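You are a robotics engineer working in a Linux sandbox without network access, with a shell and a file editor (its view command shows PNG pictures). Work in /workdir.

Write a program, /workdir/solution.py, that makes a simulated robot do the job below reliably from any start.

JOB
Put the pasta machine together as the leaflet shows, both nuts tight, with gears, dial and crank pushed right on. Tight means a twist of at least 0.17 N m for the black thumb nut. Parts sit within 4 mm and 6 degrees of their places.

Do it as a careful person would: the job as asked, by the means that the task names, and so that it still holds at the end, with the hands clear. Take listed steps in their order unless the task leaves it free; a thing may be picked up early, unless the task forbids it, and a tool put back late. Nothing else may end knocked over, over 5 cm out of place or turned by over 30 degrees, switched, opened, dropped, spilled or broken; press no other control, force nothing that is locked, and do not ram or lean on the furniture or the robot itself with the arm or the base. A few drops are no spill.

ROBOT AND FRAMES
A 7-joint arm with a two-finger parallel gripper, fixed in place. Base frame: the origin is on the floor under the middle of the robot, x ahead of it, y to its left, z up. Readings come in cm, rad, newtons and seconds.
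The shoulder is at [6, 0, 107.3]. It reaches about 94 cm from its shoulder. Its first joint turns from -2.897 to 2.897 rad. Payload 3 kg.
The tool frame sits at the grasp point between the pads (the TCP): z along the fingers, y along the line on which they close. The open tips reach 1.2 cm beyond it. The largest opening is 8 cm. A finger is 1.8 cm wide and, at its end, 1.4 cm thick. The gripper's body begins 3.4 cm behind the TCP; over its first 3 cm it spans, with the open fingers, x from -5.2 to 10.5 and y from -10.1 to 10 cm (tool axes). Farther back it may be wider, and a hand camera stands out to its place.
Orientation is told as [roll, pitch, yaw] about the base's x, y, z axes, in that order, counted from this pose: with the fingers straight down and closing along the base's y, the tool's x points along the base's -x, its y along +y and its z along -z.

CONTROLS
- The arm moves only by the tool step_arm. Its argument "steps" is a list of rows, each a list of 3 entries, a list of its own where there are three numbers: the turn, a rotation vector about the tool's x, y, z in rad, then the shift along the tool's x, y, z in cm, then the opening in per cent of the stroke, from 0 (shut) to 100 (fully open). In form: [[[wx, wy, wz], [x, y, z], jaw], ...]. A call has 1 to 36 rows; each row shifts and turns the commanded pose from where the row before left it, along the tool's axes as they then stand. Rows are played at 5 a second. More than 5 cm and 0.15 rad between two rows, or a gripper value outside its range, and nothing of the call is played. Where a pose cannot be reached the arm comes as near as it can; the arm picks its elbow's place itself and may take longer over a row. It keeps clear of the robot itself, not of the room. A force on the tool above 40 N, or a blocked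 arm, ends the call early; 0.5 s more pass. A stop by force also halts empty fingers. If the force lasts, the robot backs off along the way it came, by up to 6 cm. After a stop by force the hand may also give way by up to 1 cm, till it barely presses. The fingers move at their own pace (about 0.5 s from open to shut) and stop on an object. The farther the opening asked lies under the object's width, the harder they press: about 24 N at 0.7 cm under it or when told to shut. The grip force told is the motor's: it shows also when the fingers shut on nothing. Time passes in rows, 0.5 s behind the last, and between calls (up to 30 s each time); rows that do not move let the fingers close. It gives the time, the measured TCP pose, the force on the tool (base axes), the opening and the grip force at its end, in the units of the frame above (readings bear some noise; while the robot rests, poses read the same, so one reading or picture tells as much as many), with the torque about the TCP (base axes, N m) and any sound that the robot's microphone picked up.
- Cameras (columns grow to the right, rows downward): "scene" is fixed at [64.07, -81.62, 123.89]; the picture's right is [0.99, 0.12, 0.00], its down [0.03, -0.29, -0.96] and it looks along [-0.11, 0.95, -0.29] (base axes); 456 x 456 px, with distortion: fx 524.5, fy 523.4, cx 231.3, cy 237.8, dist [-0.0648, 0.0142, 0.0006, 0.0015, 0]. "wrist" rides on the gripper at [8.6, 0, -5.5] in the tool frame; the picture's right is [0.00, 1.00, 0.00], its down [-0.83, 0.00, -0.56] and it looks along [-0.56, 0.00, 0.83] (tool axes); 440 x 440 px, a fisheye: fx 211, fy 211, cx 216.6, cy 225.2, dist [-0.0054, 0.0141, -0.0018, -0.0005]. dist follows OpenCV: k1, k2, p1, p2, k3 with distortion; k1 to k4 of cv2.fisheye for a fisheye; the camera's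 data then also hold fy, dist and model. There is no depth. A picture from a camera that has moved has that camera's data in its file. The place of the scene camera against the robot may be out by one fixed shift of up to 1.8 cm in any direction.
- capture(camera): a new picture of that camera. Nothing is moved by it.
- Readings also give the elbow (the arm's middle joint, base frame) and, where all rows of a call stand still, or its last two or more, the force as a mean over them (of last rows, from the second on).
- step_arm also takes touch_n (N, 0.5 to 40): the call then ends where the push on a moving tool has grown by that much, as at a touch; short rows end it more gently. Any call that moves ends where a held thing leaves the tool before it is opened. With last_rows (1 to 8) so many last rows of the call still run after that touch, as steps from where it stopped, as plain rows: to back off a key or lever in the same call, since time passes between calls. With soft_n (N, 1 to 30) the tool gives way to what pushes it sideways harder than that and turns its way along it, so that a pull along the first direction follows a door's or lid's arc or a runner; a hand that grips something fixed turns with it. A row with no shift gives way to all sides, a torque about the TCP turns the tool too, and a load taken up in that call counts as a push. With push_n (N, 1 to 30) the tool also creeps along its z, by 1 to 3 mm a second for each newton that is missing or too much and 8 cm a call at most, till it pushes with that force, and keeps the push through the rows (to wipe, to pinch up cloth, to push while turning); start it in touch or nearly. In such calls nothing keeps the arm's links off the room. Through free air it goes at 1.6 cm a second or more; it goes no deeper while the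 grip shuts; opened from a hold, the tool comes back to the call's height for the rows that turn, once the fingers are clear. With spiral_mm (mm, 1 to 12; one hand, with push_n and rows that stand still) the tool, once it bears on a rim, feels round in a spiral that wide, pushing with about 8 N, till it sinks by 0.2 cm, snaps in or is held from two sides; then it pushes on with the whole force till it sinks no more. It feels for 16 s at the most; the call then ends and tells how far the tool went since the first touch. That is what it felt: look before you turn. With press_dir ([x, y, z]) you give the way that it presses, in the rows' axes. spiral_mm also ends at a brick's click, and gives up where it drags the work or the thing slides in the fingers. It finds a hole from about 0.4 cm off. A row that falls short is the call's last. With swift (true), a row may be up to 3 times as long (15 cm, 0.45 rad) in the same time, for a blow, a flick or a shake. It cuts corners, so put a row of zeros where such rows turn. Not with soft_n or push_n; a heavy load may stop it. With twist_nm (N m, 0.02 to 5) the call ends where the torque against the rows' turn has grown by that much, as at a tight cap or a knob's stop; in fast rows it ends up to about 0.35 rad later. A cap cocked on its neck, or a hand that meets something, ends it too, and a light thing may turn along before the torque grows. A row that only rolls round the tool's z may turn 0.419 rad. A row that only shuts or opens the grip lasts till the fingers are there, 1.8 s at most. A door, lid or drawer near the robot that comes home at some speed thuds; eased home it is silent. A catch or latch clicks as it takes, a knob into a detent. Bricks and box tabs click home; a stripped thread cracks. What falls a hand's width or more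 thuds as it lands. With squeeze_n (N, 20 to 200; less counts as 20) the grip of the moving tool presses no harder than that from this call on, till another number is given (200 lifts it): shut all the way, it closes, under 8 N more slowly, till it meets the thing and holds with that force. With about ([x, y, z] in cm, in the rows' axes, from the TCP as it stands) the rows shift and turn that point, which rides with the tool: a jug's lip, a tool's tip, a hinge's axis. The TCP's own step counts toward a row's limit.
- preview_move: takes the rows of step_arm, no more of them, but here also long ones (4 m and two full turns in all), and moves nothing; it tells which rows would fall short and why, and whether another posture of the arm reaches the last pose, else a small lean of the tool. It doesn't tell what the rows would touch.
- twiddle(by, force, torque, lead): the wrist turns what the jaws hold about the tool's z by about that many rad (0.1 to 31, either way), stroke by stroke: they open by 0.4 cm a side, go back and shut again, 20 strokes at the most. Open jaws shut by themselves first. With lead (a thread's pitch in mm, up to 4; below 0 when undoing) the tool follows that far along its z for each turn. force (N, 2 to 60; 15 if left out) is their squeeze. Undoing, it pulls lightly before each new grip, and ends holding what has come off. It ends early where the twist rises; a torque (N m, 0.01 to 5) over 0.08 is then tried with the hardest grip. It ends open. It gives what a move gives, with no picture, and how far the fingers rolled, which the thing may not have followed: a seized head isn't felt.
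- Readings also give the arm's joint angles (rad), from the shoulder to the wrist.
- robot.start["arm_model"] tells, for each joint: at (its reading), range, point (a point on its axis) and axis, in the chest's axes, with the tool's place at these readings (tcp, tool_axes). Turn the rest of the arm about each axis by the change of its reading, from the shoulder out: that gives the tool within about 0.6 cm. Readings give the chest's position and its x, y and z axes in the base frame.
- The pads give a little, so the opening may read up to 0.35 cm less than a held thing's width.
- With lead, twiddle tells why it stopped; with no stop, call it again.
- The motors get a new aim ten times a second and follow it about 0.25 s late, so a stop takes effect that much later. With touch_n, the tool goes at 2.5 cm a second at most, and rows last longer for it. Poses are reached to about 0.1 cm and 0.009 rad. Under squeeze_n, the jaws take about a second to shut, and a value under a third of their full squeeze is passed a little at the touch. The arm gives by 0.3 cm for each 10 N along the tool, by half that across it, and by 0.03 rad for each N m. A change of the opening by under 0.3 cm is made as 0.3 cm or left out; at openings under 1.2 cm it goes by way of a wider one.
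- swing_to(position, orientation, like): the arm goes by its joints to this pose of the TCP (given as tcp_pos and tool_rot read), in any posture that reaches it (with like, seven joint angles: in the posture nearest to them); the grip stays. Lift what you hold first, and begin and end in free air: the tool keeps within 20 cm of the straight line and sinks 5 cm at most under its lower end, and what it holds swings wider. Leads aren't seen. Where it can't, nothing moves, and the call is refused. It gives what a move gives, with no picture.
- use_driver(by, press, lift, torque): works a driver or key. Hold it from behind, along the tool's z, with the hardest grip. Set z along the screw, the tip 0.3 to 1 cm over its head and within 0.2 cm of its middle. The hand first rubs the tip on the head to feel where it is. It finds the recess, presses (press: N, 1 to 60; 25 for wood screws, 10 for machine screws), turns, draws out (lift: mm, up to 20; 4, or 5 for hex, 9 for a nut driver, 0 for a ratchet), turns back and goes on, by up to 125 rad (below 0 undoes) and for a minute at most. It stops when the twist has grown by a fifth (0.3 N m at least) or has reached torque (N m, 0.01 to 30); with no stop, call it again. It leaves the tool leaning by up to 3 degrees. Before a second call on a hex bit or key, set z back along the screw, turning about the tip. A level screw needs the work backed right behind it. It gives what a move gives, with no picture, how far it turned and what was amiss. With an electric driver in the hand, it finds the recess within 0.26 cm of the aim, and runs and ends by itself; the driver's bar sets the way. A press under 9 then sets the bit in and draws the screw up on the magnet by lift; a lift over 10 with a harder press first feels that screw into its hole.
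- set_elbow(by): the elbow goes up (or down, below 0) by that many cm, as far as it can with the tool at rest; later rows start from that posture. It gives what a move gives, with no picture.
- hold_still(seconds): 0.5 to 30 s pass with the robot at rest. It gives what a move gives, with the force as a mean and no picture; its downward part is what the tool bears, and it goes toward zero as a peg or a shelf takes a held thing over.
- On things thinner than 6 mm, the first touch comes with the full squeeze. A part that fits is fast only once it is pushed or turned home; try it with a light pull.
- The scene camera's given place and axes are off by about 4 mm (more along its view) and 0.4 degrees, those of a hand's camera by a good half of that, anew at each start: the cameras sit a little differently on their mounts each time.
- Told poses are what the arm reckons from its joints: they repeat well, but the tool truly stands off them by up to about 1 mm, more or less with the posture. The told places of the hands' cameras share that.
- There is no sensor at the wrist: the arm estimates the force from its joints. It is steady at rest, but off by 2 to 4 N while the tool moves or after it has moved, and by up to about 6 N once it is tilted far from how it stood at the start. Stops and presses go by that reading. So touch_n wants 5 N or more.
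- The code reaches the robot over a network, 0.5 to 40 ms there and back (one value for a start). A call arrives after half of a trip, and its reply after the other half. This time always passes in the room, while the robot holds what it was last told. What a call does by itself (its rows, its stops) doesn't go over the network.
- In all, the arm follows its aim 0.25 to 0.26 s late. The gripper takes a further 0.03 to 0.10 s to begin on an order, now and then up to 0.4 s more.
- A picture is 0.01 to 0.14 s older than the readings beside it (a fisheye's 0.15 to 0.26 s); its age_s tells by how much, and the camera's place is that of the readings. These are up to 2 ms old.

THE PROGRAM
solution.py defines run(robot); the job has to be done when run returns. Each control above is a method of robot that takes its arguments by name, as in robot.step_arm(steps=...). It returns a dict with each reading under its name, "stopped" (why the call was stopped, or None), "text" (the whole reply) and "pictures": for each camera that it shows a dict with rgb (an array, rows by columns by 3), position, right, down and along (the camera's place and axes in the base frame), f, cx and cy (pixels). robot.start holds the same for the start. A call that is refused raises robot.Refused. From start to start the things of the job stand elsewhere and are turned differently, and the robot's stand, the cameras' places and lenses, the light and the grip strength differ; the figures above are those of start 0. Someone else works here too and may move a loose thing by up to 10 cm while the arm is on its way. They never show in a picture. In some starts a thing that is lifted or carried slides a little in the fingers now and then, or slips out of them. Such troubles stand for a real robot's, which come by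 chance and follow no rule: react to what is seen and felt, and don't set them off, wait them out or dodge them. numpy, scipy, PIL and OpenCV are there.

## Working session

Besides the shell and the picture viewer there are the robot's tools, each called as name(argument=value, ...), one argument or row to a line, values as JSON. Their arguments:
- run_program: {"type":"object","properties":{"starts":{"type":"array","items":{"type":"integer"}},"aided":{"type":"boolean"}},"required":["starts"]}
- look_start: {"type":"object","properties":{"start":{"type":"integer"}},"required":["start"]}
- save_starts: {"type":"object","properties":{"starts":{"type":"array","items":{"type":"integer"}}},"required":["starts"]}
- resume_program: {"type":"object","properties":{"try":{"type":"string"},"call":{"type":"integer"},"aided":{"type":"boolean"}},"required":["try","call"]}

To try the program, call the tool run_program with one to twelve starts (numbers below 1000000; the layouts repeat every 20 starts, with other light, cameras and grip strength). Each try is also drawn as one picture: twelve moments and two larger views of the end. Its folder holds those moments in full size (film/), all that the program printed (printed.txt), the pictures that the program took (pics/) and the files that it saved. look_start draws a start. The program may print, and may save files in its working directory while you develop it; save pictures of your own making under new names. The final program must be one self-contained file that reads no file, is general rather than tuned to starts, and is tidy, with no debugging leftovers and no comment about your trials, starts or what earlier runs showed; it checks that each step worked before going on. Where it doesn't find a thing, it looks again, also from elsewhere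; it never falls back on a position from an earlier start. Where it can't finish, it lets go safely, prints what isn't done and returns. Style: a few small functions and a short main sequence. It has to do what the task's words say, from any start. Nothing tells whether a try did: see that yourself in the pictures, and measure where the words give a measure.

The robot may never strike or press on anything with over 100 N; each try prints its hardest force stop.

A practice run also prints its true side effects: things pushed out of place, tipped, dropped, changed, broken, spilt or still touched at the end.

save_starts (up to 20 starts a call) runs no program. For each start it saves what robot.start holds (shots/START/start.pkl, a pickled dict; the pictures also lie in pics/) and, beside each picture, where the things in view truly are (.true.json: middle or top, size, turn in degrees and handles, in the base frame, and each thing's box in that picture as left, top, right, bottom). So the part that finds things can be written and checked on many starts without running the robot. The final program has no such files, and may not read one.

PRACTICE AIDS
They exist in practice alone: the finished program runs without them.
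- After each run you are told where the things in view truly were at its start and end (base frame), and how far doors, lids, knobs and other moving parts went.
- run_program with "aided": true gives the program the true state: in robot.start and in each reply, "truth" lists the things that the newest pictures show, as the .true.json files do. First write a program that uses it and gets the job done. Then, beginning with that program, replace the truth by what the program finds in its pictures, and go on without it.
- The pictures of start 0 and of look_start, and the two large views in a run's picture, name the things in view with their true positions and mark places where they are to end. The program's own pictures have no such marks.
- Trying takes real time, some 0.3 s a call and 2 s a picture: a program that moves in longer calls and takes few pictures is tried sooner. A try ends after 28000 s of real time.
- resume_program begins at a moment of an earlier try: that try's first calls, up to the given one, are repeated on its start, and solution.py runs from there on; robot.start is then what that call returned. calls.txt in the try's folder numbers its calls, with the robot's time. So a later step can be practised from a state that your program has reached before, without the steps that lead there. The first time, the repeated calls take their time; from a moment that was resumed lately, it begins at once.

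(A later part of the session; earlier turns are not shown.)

View /workdir/v/a.png

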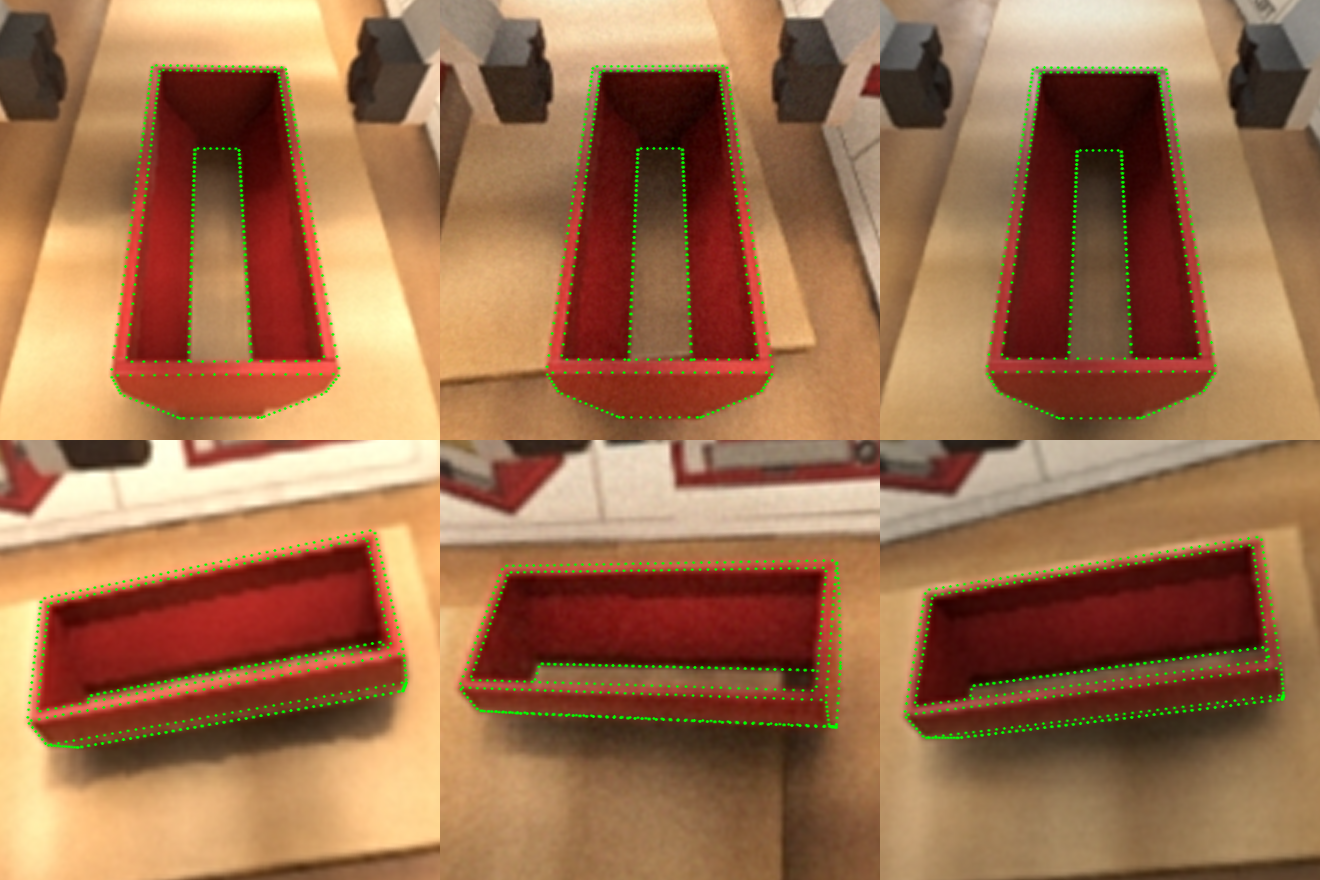

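```bash
cd /workdir; wc src/*.py; cat src/a_geo.py src/b_parts.py src/c_see.py
```

```text
  138   715  5537 src/a_geo.py
  102   769  5434 src/b_parts.py
  163  1182  9174 src/c_see.py
  224  1552 12102 src/d_find.py
  146   914  7288 src/e_arm.py
  131   936  6508 src/f_plan.py
   33   282  1695 src/g_steps.py
  183  1163  9777 src/h_job.py
  305  1859 15772 src/i_work.py
    9    63   544 src/z_main.py
 1434  9435 73831 total
"""Assembles the pasta machine in the leaflet's order, guided by the wrist camera.

Lengths are in cm, angles in rad, forces in N. Poses are 4 x 4 matrices in the base frame.
"""
from contextlib import suppress
from dataclasses import dataclass
from functools import cached_property, lru_cache, partial
from itertools import product

import cv2
import numpy as np
from numpy.linalg import inv, norm
from scipy.ndimage import maximum_filter1d
from scipy.spatial import ConvexHull
from scipy.spatial.transform import Rotation

X, Y, Z = np.eye(3)
DEGREE = np.pi / 180


class Setback(Exception):
    """A step did not work out."""


# ---------------------------------------------------------------- geometry

def unit(vectors):
    return vectors / (norm(vectors, axis=-1, keepdims=True) + 1e-12)


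def dot(a, b):
    return (a * b).sum(-1)


def pose(place=(0, 0, 0), rotation=np.eye(3)):
    matrix = np.eye(4)
    matrix[:3, :3], matrix[:3, 3] = rotation, place
    return matrix


def turn(vector, place=(0, 0, 0)):
    """The pose that is turned by a rotation vector."""
    return pose(place, Rotation.from_rotvec(vector).as_matrix())


def rotvec(matrix):
    return Rotation.from_matrix(matrix[:3, :3]).as_rotvec()


def tipping(start, end):
    """The shortest rotation vector from one direction to another."""
    return unit(np.cross(start + 1e-9 * Y, end)) * np.arccos(np.clip(start @ end, -1, 1))


def apply(matrix, points):
    return np.asarray(points) @ matrix[:3, :3].T + matrix[:3, 3]


def box(x, y, z):
    """Corners of a box; each span is a pair, or a half width about zero."""
    return np.array(list(product(*(span if np.ndim(span) else (-span, span) for span in (x, y, z)))), float)


def rod(axis, span, radius, at=(0, 0, 0)):
    """Corners of a cylinder along a coordinate axis."""
    angle = np.arange(24) * np.pi / 12
    ring = radius * (np.outer(np.cos(angle), np.roll(axis, 1)) + np.outer(np.sin(angle), np.roll(axis, 2)))
    return np.vstack([ring + axis * end + at for end in span])


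def mirrored(corners, *axes):
    pieces = [corners]
    for axis in axes:
        pieces += [piece * (1 - 2 * axis) for piece in pieces]
    return pieces


class Solid:
    """A union of convex pieces, with points sampled along its edges."""

    def __init__(self, *pieces, spacing=0.25):
        hulls = [ConvexHull(piece) for piece in pieces]
        planes = [np.unique(hull.equations.round(6) + 0.0, axis=0) for hull in hulls]
        self.pieces, self.corners = pieces, np.vstack(pieces)
        self.radius = norm(self.corners, axis=1).max()
        self.planes = np.vstack(planes)
        self.first = np.cumsum([0] + [len(each) for each in planes[:-1]])
        edges = np.array([row for hull in hulls for row in self.sample(hull, spacing)]).transpose(1, 0, 2)
        point, _, one, two = edges
        buried = np.maximum(self.depth(point + 0.02 * one - 0.01 * two), self.depth(point + 0.02 * two - 0.01 * one))
        self.edges = edges[:, buried < 0]
        self.skin = np.vstack([self.corners, self.edges[0, ::2]])

    @staticmethod
    def sample(hull, spacing):
        """Yields points on a hull's edges, each with the edge's direction and its two faces' normals."""
        for face, others in enumerate(hull.neighbors):
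            for corner, other in enumerate(others):
                one, two = hull.equations[[face, other], :3]
                if face < other and one @ two < 0.9999:
                    a, b = hull.points[np.delete(hull.simplices[face], corner)]
                    count = max(1, round(norm(b - a) / spacing))
                    yield from ([a + (b - a) * (n + 0.5) / count, unit(b - a), one, two] for n in range(count))

    def depth(self, points):
        """How deep points lie inside (negative: outside)."""
        height = self.planes[:, :3] @ points.T + self.planes[:, 3:]
        return -np.maximum.reduceat(height, self.first).min(0)

    def hides(self, eye, points):
        """Which points are hidden from the eye."""
        slope = self.planes[:, :3] @ (points - eye).T + 1e-12
        crossing = -(self.planes[:, :3] @ eye + self.planes[:, 3] + 0.01)[:, None] / slope
        enter = np.maximum.reduceat(np.where(slope < 0, crossing, 0), self.first)
        leave = np.minimum.reduceat(np.where(slope > 0, crossing, 1), self.first)
        return (enter < leave).any(0)

    def outline(self, eye):
        """The edge points that the eye sees, their directions, and which lie on a silhouette."""
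        point, tangent, one, two = self.edges
        sees_one, sees_two = dot(eye - point, one) > 0, dot(eye - point, two) > 0
        keep = np.where(dot(one, two) > 0.9, sees_one ^ sees_two, sees_one | sees_two)
        keep[keep] = ~self.hides(eye, point[keep])
        return point[keep], tangent[keep], (sees_one ^ sees_two)[keep]


@lru_cache(None)
def hand(width, whole=True):
    """The gripper in the tool frame; the whole of it includes the camera and the wrist."""
    half = width / 2
    pad = np.vstack([box(0.9, (half, half + 1.35), [1.2]), box(0.9, (half, half + 1.6), [-0.6])])
    knuckle = np.vstack([box(1.05, (half + 0.25, half + 1.65), [-0.6]), box(1.05, (half + 0.25, half + 2.8), (-2.2, -3.4))])
    front = [*mirrored(pad, Y), *mirrored(knuckle, Y), np.vstack([box(1.85, 10.1, (-3.4, -4)), box(2.4, 10.1, (-9, -10))])]
    rest = [box((-5.2, -2), 1.7, (-4.6, -10)), box((7.7, 10.5), 1.4, (-4.7, -8)),
            box((2, 7.7), 1.4, (-6.5, -10)), box(5, 5, (-10.5, -30))]
    return Solid(*front, *rest * whole, spacing=0.5)


# ---------------------------------------------------------------- the parts

TABLE, BOARD = 74.5, 75.3
STUDS = [(7.8, -4.1, 0), (-7.8, 4.1, 0)]
FLANGES = mirrored(box((0.55, 0.82), (2.72, 3.57), 1.23), X, Y)
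BEARING = [box(0.55, 2.98, (-1.23, 0.78)), box(0.55, 0.83, (0.78, 1.23)),
           *mirrored(box(0.55, (1.87, 2.98), (0.78, 1.23)), Y), *FLANGES]
EDGE_PINCHES = [((0, 0, 0), Z, 2.46), *(((x, 0, 0.3), Y, 7.2) for x in (0, -0.4, 0.4))]
HALF_TURN = [pose(), turn(Z * np.pi)]


def spun(axis, step=15):
    return [turn(axis * angle * DEGREE) for angle in range(0, 360, step)]


@dataclass(eq=False)
class Kind:
    """A sort of part: how it looks, how it may lie and where it may be pinched."""
    name: str
    colour: str
    shape: Solid
    pinches: tuple = ()         # each a point, the closing direction and the width
    ups: tuple = (Z,)           # its directions that may point up at rest, the usual one first
    twins: tuple = (pose(),)    # the turns that make no difference to it
    base: float = 0             # how high over the table it comes, if it comes level
    fixture: tuple = ()         # the stand that it comes on
    holes: tuple = ()           # the dark mouths by which its two ends are told apart


@dataclass(eq=False)
class Thing:
    kind: Kind
    pose: np.ndarray
    score: float = 0

    @property
    def shape(self):
        return self.kind.shape

    @property
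    def place(self):
        return self.pose[:3, 3]

    @property
    def bottom(self):
        return apply(self.pose, self.shape.corners)[:, 2].min()

    @property
    def tilt(self):
        """How far it is from upright."""
        return np.arccos(min(1, max((self.pose @ twin)[2, 2] for twin in self.kind.twins)))


FRAME = Kind("frame", "red", Solid(
    box(9.96, 6.44, (0.11, 1.2)), *mirrored(box((7.32, 8.28), 4.97, (1.2, 5)), X),
    *mirrored(np.vstack([box((7.32, 8.28), (3.06, 4.97), (5, 9.75)), box((7.32, 8.28), (3.2, 4.97), (9.75, 10.01))]), X, Y),
    *(rod(Z, (10.01, 12.05), 0.3, stud) for stud in STUDS),
    *mirrored(box((6.64, 7.32), (1.25, 1.5), (3.65, 4.78)), X, Y),
    *mirrored(box((6.64, 7.32), (2.1, 2.36), (3.65, 4.78)), X, Y)))
CATCHER = Kind("flour catcher", "grey", Solid(
    box(6.38, 4.96, (0, 0.15)), *mirrored(box(6.38, (4.83, 4.96), (0.15, 1.55)), Y),
    *mirrored(box((6.25, 6.38), 4.83, (0.15, 1.55)), X), box(1.45, (-5.58, -4.96), (0.4, 2.57))),
    [((0, -5.22, 1.5), Y, 0.75), ((0, 4.92, 1.25), Y, 0.15), ((3.2, -4.92, 1.25), Y, 0.15), ((-3.2, -4.92, 1.25), Y, 0.15)],
    base=0.8)
WIPER = Kind("wiper", "yellow", Solid(box(7.2, 0.2, 1.1)),
             [pinch for x in (0, -2.5, 2.5, -5, 5) for pinch in (((x, 0, 0.7), Y, 0.4), ((x, 0.25, 0), Z, 2.2))],
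             (Z, Y), base=0.8, fixture=[box(5, 0.7, (-1.1, -0.3))])
LOWER = Kind("lower bearing", "black", Solid(*BEARING, spacing=0.15),
             [((0, 0, 0.6), X, 1.1), *EDGE_PINCHES], (Z, X, -X, -Z), HALF_TURN)
UPPER = Kind("upper bearing", "white", Solid(*(piece * (1, 1, -1) for piece in BEARING), spacing=0.15),
             [((0, 0, 0.85), X, 1.1), *EDGE_PINCHES], (Z, X, -X, -Z), HALF_TURN)
ROLLER = Kind("roller", "grey", Solid(rod(X, (-6.8, 6.8), 1.25), rod(X, (-11, 11), 0.4), spacing=0.35),
              [((0, 0, 0), Y, 2.5)], twins=spun(X), base=1.15,
              fixture=mirrored(box((4.2, 5.6), 1.4, (-1.65, -0.7)), X))
COVER = Kind("cover", "grey", Solid(
    *mirrored(box((6.82, 8.8), 5.1, 0.3), X), *mirrored(box(6.82, (1.3, 2.6), 0.3), Y),
    *mirrored(box((5.57, 6.82), 1.3, 0.3), X), *(rod(Z, (-0.3, 0.33), 0.38, stud) for stud in STUDS)),
    [((0, 0, 0), Y, 5.2), ((0, 0, 0.2), Y, 5.2), ((0, 0, -0.2), Y, 5.2)], (Z, -Z), base=1.6)
NUT = Kind("thumb nut", "black", Solid(
    rod(Z, (-0.16, 0.8), 1.28), rod(Z, (-0.8, -0.16), 0.65), rod(Z, (0, 0.83), 0.36), spacing=0.15),
    [((0, 0, 0.3), Y, 2.55), ((0, 0, -0.1), Y, 2.55), ((0, 0, 0), Z, 1.6)], (Z, X, -Z), spun(Z), holes=(0.8 * Z, -0.8 * Z))
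HOPPER = Kind("hopper", "red", Solid(
    *mirrored(box(5.5, (2.12, 2.4), (0.19, 1.9)), Y),
    *mirrored(np.vstack([box(5.5, (2.12, 2.4), (0.18, 0.19)), box(5.5, (0.7, 1.38), (-1.25, -1.24))]), Y),
    *mirrored(np.vstack([box((5.22, 5.5), 2.12, (0.19, 1.9)), box((5.22, 5.5), 0.7, (-1.9, -1.24))]), X),
    *mirrored(box(5.5, (0.7, 0.92), (-1.9, -1.24)), Y)),
    [((0, 0, 1.3), Y, 4.8), ((5.36, 0, 1.3), X, 0.28), ((-5.36, 0, 1.3), X, 0.28)],
    (Z, unit(Z + 1.41 * Y), unit(Z - 1.41 * Y), Y, -Y), base=0.8)
GEAR = Kind("gear", "brass", Solid(
    rod(X, (-1.1, 0.1), 1.28), rod(X, (0.1, 1.1), 0.75), rod(X, (-1.13, 1.13), 0.43), spacing=0.15),
    [((1.25, 0, 0), Y, 1.5), ((-0.3, 0, 0), Y, 2.55), ((0, 0, 0), X, 2.2)], (Z, X, -X), spun(X), 1.12, [box((-1.1, 0.1), 1.3, (-1.65, -0.8))])
DIAL = Kind("dial", "blue", Solid(rod(X, (-1.4, 1.4), 1.6), rod(X, (0, 1.43), 0.48), spacing=0.15),
            [((-0.2, 0, 0), Y, 3.2), ((0, 0, 0), X, 2.8)], (Z, -X, X), spun(X), 1.1, [box(1, 1.6, (-1.9, -1))], [1.4 * X])
CRANK = Kind("crank", "plain", Solid(
    rod(X, (0.1, 3.87), 0.8), rod(X, (1.5, 3.9), 0.46), box((0.1, 0.6), (0, 5), 0.56),
    rod(X, (-3.85, 0.1), 0.77, (0, 4.8, 0)), spacing=0.15),
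    [(point, spin[:3, 1], 1.57) for point in ((-1.3, 4.8, 0), (1.7, 0, 0)) for spin in spun(X)[:12]],
    (Z, unit(Z - 0.3 * Y), unit(Z + 0.3 * Y), -Z))
LAID_OUT = {CATCHER: 1, COVER: 1, ROLLER: 2, HOPPER: 1, DIAL: 1, CRANK: 1, WIPER: 2, GEAR: 2}
STREWN = {LOWER: 2, UPPER: 2, NUT: 2}


# ---------------------------------------------------------------- seeing

MOUNT = pose((8.567, 0, -5.46), np.array([[0, 1, 0], unit(np.array([-0.827, 0, -0.562])),
                                          unit(np.array([-0.562, 0, 0.827]))]).T)


def ramp(value, zero, one):
    return np.clip((value - zero) / (one - zero), 0, 1)


class View:
    """A picture of the wrist camera, with the poses of the tool and the camera."""

    def __init__(self, picture, width, mount):
        self.rgb = picture["rgb"].astype(np.float32)
        self.focal = np.array([picture["f"], picture["fy"]])
        self.middle = np.array([picture["cx"], picture["cy"]])
        self.bend = np.r_[picture["dist"][::-1], 1]
        axes = Rotation.from_matrix(np.transpose([picture["right"], picture["down"], picture["along"]]))
        self.tool = pose(picture["position"], axes.as_matrix()) @ inv(MOUNT)
        self.camera = self.tool @ mount
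        self.hand = Thing(Kind("hand", "", hand(round(max(0, width - 0.1), 1), False)), self.tool)

    @property
    def eye(self):
        return self.camera[:3, 3]

    def project(self, points):
        local = (points - self.eye) @ self.camera[:3, :3]
        angle = np.arctan2(norm(local[..., :2], axis=-1), local[..., 2])
        return unit(local[..., :2]) * (angle * np.polyval(self.bend, angle ** 2))[..., None] * self.focal + self.middle

    @cached_property
    def colours(self):
        """For each colour how surely each pixel has it, judged against the wood in the picture."""
        rgb = cv2.GaussianBlur(self.rgb, (0, 0), 0.6) + 3
        red, green, blue = rgb.transpose(2, 0, 1)
        wood = (red > 1.6 * blue) & (green > 0.55 * red) & (green > 1.2 * blue) & (red > 90)
        lit = wood & (red > 0.65 * np.percentile(red[wood], 95)) if wood.any() else ~wood
        red, green, blue = np.log(rgb / np.median(rgb[lit], 0)).transpose(2, 0, 1)
        greenish, bluish = green - red, blue - green
        neutral = ramp(greenish, -0.3, -0.1) * ramp(greenish, 0.55, 0.4)
        grey, black = ramp(bluish, 0.1, 0.25) * neutral, ramp(bluish - red, 0.6, 0.9) * neutral
        return {"red": ramp(greenish, -0.1, -0.35) * ramp(bluish, -0.3, -0.1), "blue": ramp(greenish, 0.35, 0.55),
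                "black": np.maximum(black, 0.6 * grey * ramp(red, 0, -0.2)), "grey": grey * ramp(red, -0.9, -0.6),
                "white": grey * ramp(red, -0.45, -0.2), "brass": ramp(bluish, -0.15, -0.4),
                "yellow": ramp(1.5 * greenish - bluish, 0.12, 0.3), "plain": np.maximum(black, grey), "light": rgb.mean(-1),
                "wood": ramp(abs(bluish - 0.05), 0.25, 0.15) * neutral * ramp(red, -0.8, -0.6)}

    def sample(self, pixels, colour=None):
        image = self.colours[colour] if colour else self.rgb
        return cv2.remap(image, pixels.astype(np.float32), None, cv2.INTER_CUBIC)

    def covers(self, pixels):
        return (norm(pixels - self.middle, axis=-1) < 218) & (np.abs(pixels - 220).max(-1) < 214)

    def sees(self, points, others):
        """Which points are in the picture and not behind the hand or other things."""
        keep = self.covers(self.project(points))
        sights = points - self.eye
        for other in [self.hand, *others]:
            offset = other.place - self.eye
            miss = offset - sights * np.clip(sights @ offset / dot(sights, sights), 0, 1)[:, None]
            near, back = keep & (norm(miss, axis=1) < other.shape.radius), inv(other.pose)
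            if near.any():
                keep[near] = ~other.shape.hides(apply(back, self.eye), apply(back, points[near]))
        return keep

    def outline(self, shape, place, others):
        points, tangents, rim = shape.outline(apply(inv(place), self.eye))
        keep = self.sees(apply(place, points), others)
        return points[keep], tangents[keep], rim[keep]

    def edges(self, points, tangents, reach):
        """Pixel offsets to the picture's nearest edges, their change with each point, and their weights."""
        pixels = self.project(points)
        along = unit(self.project(points + 0.05 * tangents) - pixels)
        across = along[:, ::-1] * (1, -1)
        slopes = np.stack([dot(self.project(points + axis / 1000) - pixels, across) for axis in (X, Y, Z)], 1) * 1000
        steps = np.arange(-round(3 * reach) - 2, round(3 * reach) + 3) / 2
        profile = sum(self.sample((pixels + k * along)[:, None] + steps[:, None] * across[:, None]) for k in (-1, 0, 1))
        change = norm(profile[:, 2:] - profile[:, :-2], axis=2) / 3
        before, peak, after, steps = change[:, :-2], change[:, 1:-1], change[:, 2:], steps[2:-2]
        merit = ((peak >= before) & (peak > after)) * np.sqrt(peak) * np.exp(-(steps / reach) ** 2)
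        best = np.arange(len(merit)), merit.argmax(1)
        before, peak, after = before[best], peak[best], after[best]
        offsets = steps[best[1]] + np.clip((before - after) / np.minimum(before - 2 * peak + after, -1e-6), -1, 1) / 4
        return offsets, slopes, (merit[best] > 0) * peak ** 2 / (peak ** 2 + 144) / (1 + (2.5 * offsets / reach) ** 2) ** 2


def outlines(views, shape, place, others):
    pairs = [(view, view.outline(shape, place, others)) for view in views]
    return [(view, outline) for view, outline in pairs if len(outline[0]) > 8]


def edge_terms(view, outline, place, reach, *bases):
    """Edge offsets and weights of a placed outline, with their change under a small motion in each basis."""
    points = apply(place, outline[0])
    offsets, slopes, weights = view.edges(points, outline[1] @ place[:3, :3].T, reach)
    columns = [part @ basis[:3, :3] for basis in bases for part in (slopes, np.cross(points - basis[:3, 3], slopes))]
    return np.hstack(columns), offsets, weights


def solve(terms, stiffness, drift):
    """One weighted least-squares step, held back toward zero drift."""
    change, offsets, weights = (np.concatenate(each) for each in zip(*terms))
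    weighted = change.T * weights / 3
    return np.linalg.solve(weighted @ change + np.diag(stiffness), weighted @ offsets - stiffness * drift)


def fit(shape, start, views, others, spread, reach=0.5, basis=None):
    """Lays a shape's edges on the pictures. Returns its pose and the share of its silhouette that is seen.

    The spread is how far the start may be off: three shifts and three turns, in the basis.
    """
    basis = pose(start[:3, 3]) if basis is None else basis
    place, drift, seen = start, np.zeros(6), []
    for step, share in enumerate(np.linspace(1, 0, 8)):
        seen = seen if step % 4 else outlines(views, shape, place, others)
        if not seen:
            return start, 0.0
        pixels = [reach * view.focal[0] / norm(view.eye - start[:3, 3]) for view, _ in seen]
        terms = [edge_terms(view, outline, place, 1.5 * max(1, far / 1.5) ** share, basis)
                 for (view, outline), far in zip(seen, pixels)]
        drift += solve(terms, np.array(spread, float) ** -2, drift)
        place = basis @ turn(drift[3:], drift[:3]) @ inv(basis) @ start
    rims = np.concatenate([outline[2] for _, outline in seen])
    change, _, weights = (np.concatenate(each)[rims] for each in zip(*terms))
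    facing = unit(change[:, :3] @ basis[:2, :3].T)
    return place, np.trace(np.linalg.solve(facing.T @ facing + 2 * np.eye(2), facing.T * (weights > 0.12) @ facing)) / 2


def refit(thing, views, others, spread, slides, basis=None):
    """Follows a thing that may have moved: fits it from where it was and from slides off that, while they help."""
    basis = thing.pose if basis is None else basis
    thing.pose, thing.score = fit(thing.shape, thing.pose, views, others, spread, 0.3, basis)
    for _ in range(5):
        results = []
        for slide in [sign * move for move in np.diag(slides) if move.any() for sign in (1, -1)]:
            start = basis @ turn(slide[3:], slide[:3]) @ inv(basis) @ thing.pose
            place, score = fit(thing.shape, start, views, others, np.maximum(spread, abs(slide) / 2), 0.4, basis)
            results.append((score - (0.12 if slide[3:].any() else 0.07), score, place))
        merit, score, place = max(results, key=lambda result: result[0])
        if merit < thing.score:
            break
        thing.pose, thing.score = place, score


def calibrate(place, views):
    """Finds the frame's pose and the camera's true mount together. Returns how well each view agrees, and the two."""
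    mount = MOUNT
    for reach in np.geomspace(18, 1.5, 30):
        for view in views:
            view.camera = view.tool @ mount
        terms = [edge_terms(view, outline, place, reach, place, view.camera)
                 for view, outline in outlines(views, FRAME.shape, place, [])]
        error = inv(MOUNT) @ mount
        drift = np.r_[0, 0, place[2, 3] - TABLE, tipping(Z, place[:3, 2]) @ place[:3, :3], -error[:3, 3], -rotvec(error)]
        step = solve(terms, np.array([2, 2, 0.1, 0.003, 0.003, 0.2, 0.3, 0.3, 0.45] + [0.007] * 3) ** -2, drift)
        place, mount = place @ turn(step[3:6], step[:3]), mount @ turn(-step[9:], -step[6:9])
    return [fit(FRAME.shape, place, [view], [], [1e-3] * 6, 0.1)[1] for view in views], place, mount
```

```bash
cd /workdir; cat src/d_find.py src/e_arm.py
```

```text
# ---------------------------------------------------------------- finding

CELL = 0.25


class Chart:
    """The colours of a square of the table from above, blended from views; near views count most."""

    def __init__(self, views, centre, half, floor=TABLE):
        steps = np.arange(-half, half, CELL)
        self.views, self.floor = views, floor
        self.grid = np.stack(np.meshgrid(centre[0] + steps, centre[1] + steps, floor + 2), -1)[:, :, 0]
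        self.pixels = [view.project(self.grid) for view in views]
        rays = [self.grid - view.eye for view in views]
        weights = np.array([view.covers(pixels) * (unit(ray) @ view.tool[:3, 2] > 0.4) * (30 / norm(ray, axis=-1)) ** 8
                            for view, pixels, ray in zip(views, self.pixels, rays)], np.float32)
        self.weights = weights / (weights.sum(0) + 1e-6)

    def __getitem__(self, colour):
        return sum(weight * view.sample(pixels, colour)
                   for view, pixels, weight in zip(self.views, self.pixels, self.weights))

    @cached_property
    def on_table(self):
        """Which cells lie within the outline of the wood."""
        wood = cv2.morphologyEx((self["wood"] > 0.5).astype(np.uint8), cv2.MORPH_OPEN, np.ones((9, 9)))
        patches = cv2.findContours(wood, cv2.RETR_EXTERNAL, cv2.CHAIN_APPROX_SIMPLE)[0]
        large = [patch for patch in patches if cv2.contourArea(patch) > max(map(cv2.contourArea, patches)) / 8]
        return cv2.fillConvexPoly(wood, cv2.convexHull(np.vstack(large)), 1) if large else wood + 1


def footprint(pieces, corner, size):
    """Convex pieces as seen from above, in a square of cells that begins at the corner."""
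    inside = np.zeros((size, size), np.uint8)
    for piece in pieces:
        cv2.fillConvexPoly(inside, cv2.convexHull(((piece[:, :2] - corner) / CELL * 16).astype(np.int32)), 1, shift=4)
    return inside


def template(shape, attitude):
    """A filter that answers to a shape's footprint in one colour, with other colours round it."""
    half = int(shape.radius / CELL) + 8
    inside = footprint([piece @ attitude[:3, :3].T for piece in shape.pieces], -half * CELL, 2 * half + 1)
    gap = cv2.distanceTransform(1 - inside, cv2.DIST_L2, 3) * CELL
    around = (gap > 0.5) & (gap < 1.4)
    return (inside / inside.sum() - around / around.sum()).astype(np.float32)


def resting(kind, up, heading, place):
    """The kind's pose on a level surface at the place."""
    attitude = turn(Z * heading) @ turn(tipping(up, Z))
    return pose(place - Z * apply(attitude, kind.shape.corners)[:, 2].min()) @ attitude


def levelled(thing):
    """A thing's pose, set exactly to rest if its small slant may be an error of sight."""
    slant = min((tipping(thing.pose[:3, :3] @ up, Z) for up in thing.kind.ups), key=norm)
    small = norm(np.cross(slant @ thing.pose[:3, :3], thing.shape.corners), axis=1).max() < 0.27
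    return turn(slant * small, thing.place) @ pose(-thing.place) @ thing.pose


def guesses(kind, up, chart, others, count):
    """Yields the poses at which the kind's footprint matches the chart best."""
    colours = chart[kind.colour]
    headings = np.linspace(0, 2 * np.pi, 8 * int(2 + kind.shape.radius), endpoint=False)
    matches = np.array([cv2.filter2D(colours, -1, template(kind.shape, resting(kind, up, heading, 0)))
                        for heading in headings])
    known = [apply(other.pose, piece) for other in others for piece in other.shape.pieces]
    taken = footprint([piece for piece in known if piece[:, 2].max() > chart.floor + 1.5], chart.grid[0, 0, :2], len(colours))
    merit = matches.max(0) * chart.on_table * (1 - 0.65 * cv2.dilate(taken, np.ones((3, 3))))
    while count and merit.max() > 0.15:
        peak = np.unravel_index(merit.argmax(), merit.shape)
        merit[norm(chart.grid - chart.grid[peak], axis=-1) < 2.5] = 0
        starts = [resting(kind, up, headings[matches[:, peak[0], peak[1]].argmax()] + extra, chart.grid[peak] + (lift - 2) * Z)
                  for extra in np.arange(0, 6.2, np.pi / 2 if kind.shape.radius < 3 else np.pi)
                  for lift in ([0] if kind is FRAME else [0.2, kind.base or 1.2])]
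        if all(overlap(Thing(kind, starts[-1]), other) < 0.5 for other in others):
            count -= 1
            yield starts


def nearest(views, place, count=3):
    seeing = [view for view in views if view.covers(view.project(place))]
    return sorted(seeing, key=lambda view: norm(view.eye - place))[:count]


def tint(thing, views, others):
    """The share of a thing's picture that has its colour."""
    points = apply(thing.pose, np.vstack([0.3 * piece.mean(0) + 0.7 * piece for piece in thing.shape.pieces]))
    shares = [view.sample(view.project(points)[None], thing.kind.colour)[0][view.sees(points, others)] for view in views]
    return np.concatenate([[0], *shares]).mean()


def overlap(one, two):
    """How deep two things reach into each other (negative: the gap between them)."""
    gap = norm(one.place - two.place) - one.shape.radius - two.shape.radius
    if gap > 1:
        return -gap
    return max(a.shape.depth(apply(inv(a.pose) @ b.pose, b.shape.skin)).max() for a, b in ((one, two), (two, one)))


def on_wood(thing, views):
    """The share of a ring round a thing that shows bare wood."""
    ring = apply(pose(np.r_[thing.place[:2], BOARD]), rod(Z, [0], thing.shape.radius + 1))
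    return np.mean([view.sample(view.project(ring)[None], "wood") for view in views] or [0])


def hollow(thing, views):
    """How plainly a thing's holes show where they should, from -1 to 1."""
    marks = []
    for view, hole in product(views, thing.kind.holes):
        mouth = apply(thing.pose, hole)
        out, sight = unit(mouth - thing.place), unit(view.eye - mouth)
        if out @ sight > 0.2:
            points = mouth + np.outer((0, -0.8, 0.8), unit(np.cross(out, sight)))
            inside, *beside = view.sample(view.project(points)[None], "light")[0] + 10
            marks.append(2 * ramp(inside / min(beside), 0.95, 0.65) - 1)
    return np.mean(marks or [0])


def creased(thing, views, others):
    """The share of a thing's inner edges that show."""
    weights = [edge_terms(view, outline, thing.pose, 1.5, thing.pose)[2][~outline[2]]
               for view, outline in outlines(views, thing.shape, thing.pose, others)]
    return (np.concatenate([[0], *weights]) > 0.12).mean()


def examine(kind, start, views, others, facing):
    """Fits a part near a pose and scores it; it scores more the more it lies as it usually does."""
    views, rise = nearest(views, start[:3, 3]), Thing(kind, start).bottom - TABLE - kind.base
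    lean = 0.15 if kind.shape.radius < 5 else 0.02
    spread = [0.5, 0.5, 0.5, lean, lean, 0.15]
    if level := kind.base and abs(rise) < 0.25 and start[2, 2] > 0.999:
        start, spread[2:5] = pose(-rise * Z) @ start, (0.06, 0.004, 0.004)
    thing = Thing(kind, *fit(kind.shape, start, views, others, spread, 0.6))
    on_frame = any(other.kind is FRAME and norm((other.place - thing.place)[:2]) < 11 for other in others)
    thing.score *= min(1, 0.3 + 1.4 * tint(thing, views, others)) * min(1, 0.5 + 0.3 * on_frame + 1.5 * on_wood(thing, views))
    thing.score += 0.12 * level - max(0, TABLE - 0.2 - thing.bottom) - 0.02 * norm(tipping(thing.pose[2, :3], Z))
    thing.score -= 0.06 * (1 - thing.pose[:3, 0] @ facing) * (kind in LAID_OUT)
    return thing


def best(things):
    return max(things, key=lambda thing: thing.score)


def polish(thing, views, others, facing):
    """Fits again from poses round the thing's, for as long as that helps; a small thing may face any way."""
    if thing.shape.radius < 3:
        starts = [pose(thing.place) @ spin @ pose(-thing.place) @ thing.pose for spin in spun(Z, 20)]
        thing = best([thing] + [examine(thing.kind, start, views, others, facing) for start in starts])
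    for step in (1.2, 0.5):
        for _ in range(3):
            moves = [move for way in (X, Y, Z, -X, -Y, -Z)
                     for move in (pose(step * way), turn(way * step / (1 + thing.shape.radius)))]
            starts = [thing.pose] + [thing.pose @ move for move in moves]
            before, thing = thing.score, best([thing] + [examine(thing.kind, start, views, others, facing)
                                                         for start in starts])
            if thing.score < before + 0.04:
                break
    return thing


def apart(thing, others):
    return all(overlap(thing, other) < 0.15 and norm(thing.place - other.place) > 1.5 for other in others)


def winners(matches, count, views, others, facing):
    """Polishes the best matches and picks good ones that lie apart from each other and from all known things."""
    found, matches = [], sorted((thing for thing in matches if thing.score > 0.15), key=lambda thing: -thing.score)
    while len(found) < count and matches:
        rivals = [polish(thing, views, others + found, facing) for thing in matches[:4] if thing.score > matches[0].score - 0.25]
        good = [thing for thing in rivals if thing.score > 0.33 and apart(thing, others + found)]
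        found += [best(good)] if good else []
        matches = [thing for thing in matches if apart(thing, found)] if good else matches[len(rivals):]
    return found


def search(kind, chart, others, facing, count=1, hints=(), enough=1):
    """The best matches for a kind in the chart. While they are poor, it tries again from shifted guesses."""
    groups = [starts for up in kind.ups for starts in guesses(kind, up, chart, others, count + 3)] + [[hint] for hint in hints]
    found = []
    for shifts in ([0 * X], rod(Z, [0], 0.9)[::4]):
        matches = [best(examine(kind, pose(shift) @ start, chart.views, others, facing) for start, shift in product(starts, shifts))
                   for starts in groups]
        found = winners(found + matches, count, chart.views, others, facing)
        if sum(thing.score > 0.72 for thing in found) >= enough:
            break
    return found


def find_leaflet(chart, frame, parts):
    """The leaflet as an obstacle: a wall that leans back from the near edge of the largest white sheet."""
    local = apply(inv(frame.pose), chart.grid)
    paper = ((chart["white"] > 0.5) & (local[..., 1] > 10) & (abs(local[..., 0]) < 50)).astype(np.uint8)
    for part in parts:
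        paper[norm(chart.grid - part.place, axis=-1) < part.shape.radius + 1.5] = 0
    sheets = cv2.findContours(cv2.morphologyEx(paper, cv2.MORPH_CLOSE, np.ones((5, 5))), cv2.RETR_EXTERNAL, 2)[0]
    if not sheets or max(map(cv2.contourArea, sheets)) * CELL ** 2 < 250:
        return []
    columns, rows = cv2.approxPolyDP(cv2.convexHull(max(sheets, key=cv2.contourArea)), 6, True)[:, 0].T
    corners = chart.grid[rows, columns] * (1, 1, 0) + Z * TABLE
    a, b = max(zip(corners, np.roll(corners, -1, 0)), key=lambda edge: (edge[1] - edge[0]) @ frame.pose[:3, 0])
    wall = np.vstack([box(norm(b - a) / 2 + 1, (0, 25), (0, 0.1)), box(norm(b - a) / 2 + 1, (16, 25), (28, 29))])
    return [Thing(Kind("leaflet", "white", Solid(wall, spacing=0.5)),
                  turn(Z * np.arctan2(*(b - a)[1::-1]), (a + b) / 2))]


def find_spots(chart, things):
    """Bare, level places on the table between the things, at an easy reach; the best first."""
    disc = cv2.getStructuringElement(cv2.MORPH_ELLIPSE, (33, 33))
    light = cv2.GaussianBlur(np.log(chart["light"] + 10), (0, 0), 1)
    roughness = cv2.dilate(np.hypot(*np.gradient(light)), disc)
    bare = cv2.erode(cv2.GaussianBlur(chart["wood"], (0, 0), 2), disc)
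    hull = ConvexHull(np.vstack([apply(thing.pose, thing.shape.corners) for thing in things])[:, :2])
    outside = (chart.grid[..., :2] @ hull.equations[:, :2].T + hull.equations[:, 2]).max(-1)
    cost = 15 * roughness - bare + abs(norm(chart.grid[..., :2] - SHOULDER[:2], axis=-1) - 48) / 40 + 9 * (outside > 0)
    spots = []
    for _ in range(5):
        spots.append(chart.grid[np.unravel_index(cost.argmin(), cost.shape)] * (1, 1, 0) + TABLE * Z)
        cost[norm(chart.grid - spots[-1], axis=-1) < 7] = np.inf
    return spots


# ---------------------------------------------------------------- moving

SHOULDER = np.array([6, 0, 107.3])
DOWN = pose(rotation=np.diag([-1.0, 1, -1]))
LOW = TABLE + 6             # above this the hand clears the loose parts
OVERHEAD = TABLE + 15.2     # and above this all things but the leaflet
TOUCH = 8


def polar(tool):
    """A tool pose as range, bearing, height, wrist roll and lean; straight lines in these suit the arm."""
    x, y, z = tool[:3, 3] - SHOULDER
    bearing, lean = np.arctan2(y, x), tipping(-Z, tool[:3, 2])
    heading = rotvec(turn(-lean) @ tool @ DOWN)[2]
    roll = (heading - bearing + 0.75 * np.pi) % (2 * np.pi) - 0.75 * np.pi
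    return np.r_[np.hypot(x, y), bearing, z, roll, apply(turn(-Z * bearing), lean)]


def cartesian(values):
    span, bearing, z, roll = values[:4]
    return turn(Z * bearing, SHOULDER) @ turn(values[4:], (span, 0, z)) @ turn(Z * roll) @ DOWN


def divided(poses, stride):
    """The path through the poses in steps that one row may take."""
    path = [poses[0]]
    for start, end in zip(poses, poses[1:]):
        move = inv(start) @ end
        shift, spin = move[:3, 3], rotvec(move)
        count = int(max(norm(shift) / stride, norm(spin) / 0.14)) + 1
        path += [start @ turn(spin * share, shift * share) for share in np.arange(1, count + 1) / count]
    return path


def safe_height(tool, points, hulls):
    """The lowest height of the tool at which its points are clear of the hulls; overhead if these are not known."""
    for bottom in np.linspace(LOW, OVERHEAD, 7):
        lift = max(0, bottom - apply(tool, points)[:, 2].min())
        if hulls and all(hull.depth(apply(tool, points) + lift * Z).max() < -2 for hull in hulls):
            break
    return tool[2, 3] + lift


class Arm:
    """Moves the tool and the fingers, and keeps the newest readings."""

    def __init__(self, robot):
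        self.robot, self.mount, self.bias = robot, MOUNT, np.zeros(3)
        self.least = 0      # a narrower opening than this means that the held part is gone
        self.read(robot.start)
        self.opening = self.width

    def read(self, reply, aim=None):
        """Takes in a reply. The aim is the commanded pose, which the tool misses by a little."""
        attitude = Rotation.from_euler("xyz", reply["tool_rot"]).as_matrix()
        self.tool = self.aim = pose(reply["tcp_pos"] + self.bias, attitude) @ DOWN
        self.reply, self.width = reply, reply["width"]
        if aim is not None and not reply["stopped"] and norm((miss := inv(aim) @ self.tool)[:3, 3]) < 0.35:
            self.aim = aim @ turn(rotvec(miss) / 4, miss[:3, 3] / 4)
        if self.least > max(0, self.width):
            self.least = 0
            raise Setback("the part has slipped out of the fingers")
        return reply["stopped"]

    def look(self):
        view = View(self.robot.capture(camera="wrist")["pictures"]["wrist"], self.width, self.mount)
        offset = view.tool[:3, 3] - self.tool[:3, 3]
        self.bias, self.tool, self.aim = self.bias + offset, view.tool, pose(offset) @ self.aim
        return view

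    def follow(self, poses, stride=4.0, **options):
        """Moves through the poses and comes to rest. Returns why it was stopped, if it was."""
        path = divided([self.aim, *poses, poses[-1], poses[-1]], stride)
        for first in range(0, len(path) - 1, 36):
            stretch = path[first:first + 37]
            moves = [inv(start) @ end for start, end in zip(stretch, stretch[1:])]
            rows = [[rotvec(move).tolist(), move[:3, 3].tolist(), min(100, self.opening / 0.08)] for move in moves]
            if stopped := self.read(self.robot.step_arm(steps=rows, **options), stretch[-1]):
                return stopped

    def screw(self, angle, torque):
        """Turns a nut between the fingers. Returns whether it came to bear the torque."""
        stopped = self.read(self.robot.twiddle(by=angle, force=30, torque=torque, lead=1))
        self.opening = self.width
        return "twist" in (stopped or "")

    def grope(self, direction):
        """Presses on lightly and feels round in a spiral till what it holds slips in."""
        self.follow([self.aim], push_n=8, spiral_mm=4, press_dir=(direction @ self.tool[:3, :3]).tolist())
        self.aim = self.tool

    def feel(self, goal, force=TOUCH, stride=1.0):
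        """Moves straight on till it arrives or touches. Returns how far short it is."""
        self.follow([goal], stride, touch_n=force)
        return norm(goal[:3, 3] - self.tool[:3, 3])

    def ease(self, goal, via=()):
        """Moves slowly on till it arrives or touches, and slower still at the end."""
        way = unit(goal[:3, 3] - self.aim[:3, 3])
        self.follow([*via, *(pose(-share * way) @ goal for share in np.arange(0.9, -0.01, -0.15))], 0.3, touch_n=TOUCH)

    def reach(self, goal):
        if self.feel(goal) > 0.4 and (self.reply["stopped"] or self.feel(goal) > 0.4):
            raise Setback("something is in the way")

    def shift(self, vector):
        return self.feel(pose(vector) @ self.aim, 25)

    def jaws(self, opening):
        self.opening = float(opening)
        self.follow([self.aim] * 3)

    def straighten(self, points):
        """Points down from high up, and undoes a twist of the upper arm, which would bring the first joint to its stop."""
        span, bearing, _, roll = polar(self.tool)[:4]
        upright = cartesian(np.r_[np.clip(span, 42, 70), bearing, 0, roll, 0, 0, 0])
        upright[2, 3] = OVERHEAD + 5 - (points @ upright[2, :3]).min()
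        self.cross(upright, points)
        angles = Rotation.from_matrix((upright @ DOWN)[:3, :3]).as_euler("xyz")
        if self.tool[2, 3] > OVERHEAD + 3:
            with suppress(self.robot.Refused):
                self.read(self.robot.swing_to(position=upright[:3, 3].tolist(), orientation=angles.tolist(),
                                              like=[bearing, 0, 0, 2, 0, 1, -roll]))

    def cross(self, goal, points, hulls=()):
        """Goes up and across till it is over the goal. Returns whether it got there."""
        start, end = polar(self.tool), polar(goal)
        size = abs(end - start) @ (1 / 4, 20, 1 / 4, 7.5, 7.5, 7.5, 7.5)
        arc = [cartesian(start + (end - start) * share) for share in np.linspace(0, 1, int(size / 1.3) + 2)]
        heights = maximum_filter1d([safe_height(tool, points, hulls) for tool in arc], 3)
        arc = [pose(Z * (height - tool[2, 3])) @ tool for height, tool in zip(heights, arc)]
        if stopped := self.follow(arc, 2.2 if hulls else 4):
            raise Setback(stopped)
        return norm(arc[-1][:3, 3] - self.tool[:3, 3]) < 1 and norm(rotvec(inv(arc[-1]) @ self.tool)) < 0.1

    def travel(self, goal, load=np.zeros((0, 3)), hulls=()):
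        """Goes up, across and gently down to the goal. With a load it keeps slow, and as low as the hulls allow."""
        points = np.vstack([hand(round(max(self.width, self.opening), 1)).skin, load])
        if abs(self.reply["joint angles"][2]) > 0.7 or not self.cross(goal, points, hulls):
            self.straighten(points)
            if not self.cross(goal, points):
                raise Setback("the arm can't get there")
        if norm(goal[:3, 3] - self.tool[:3, 3]) > 1:
            self.reach(goal)
```

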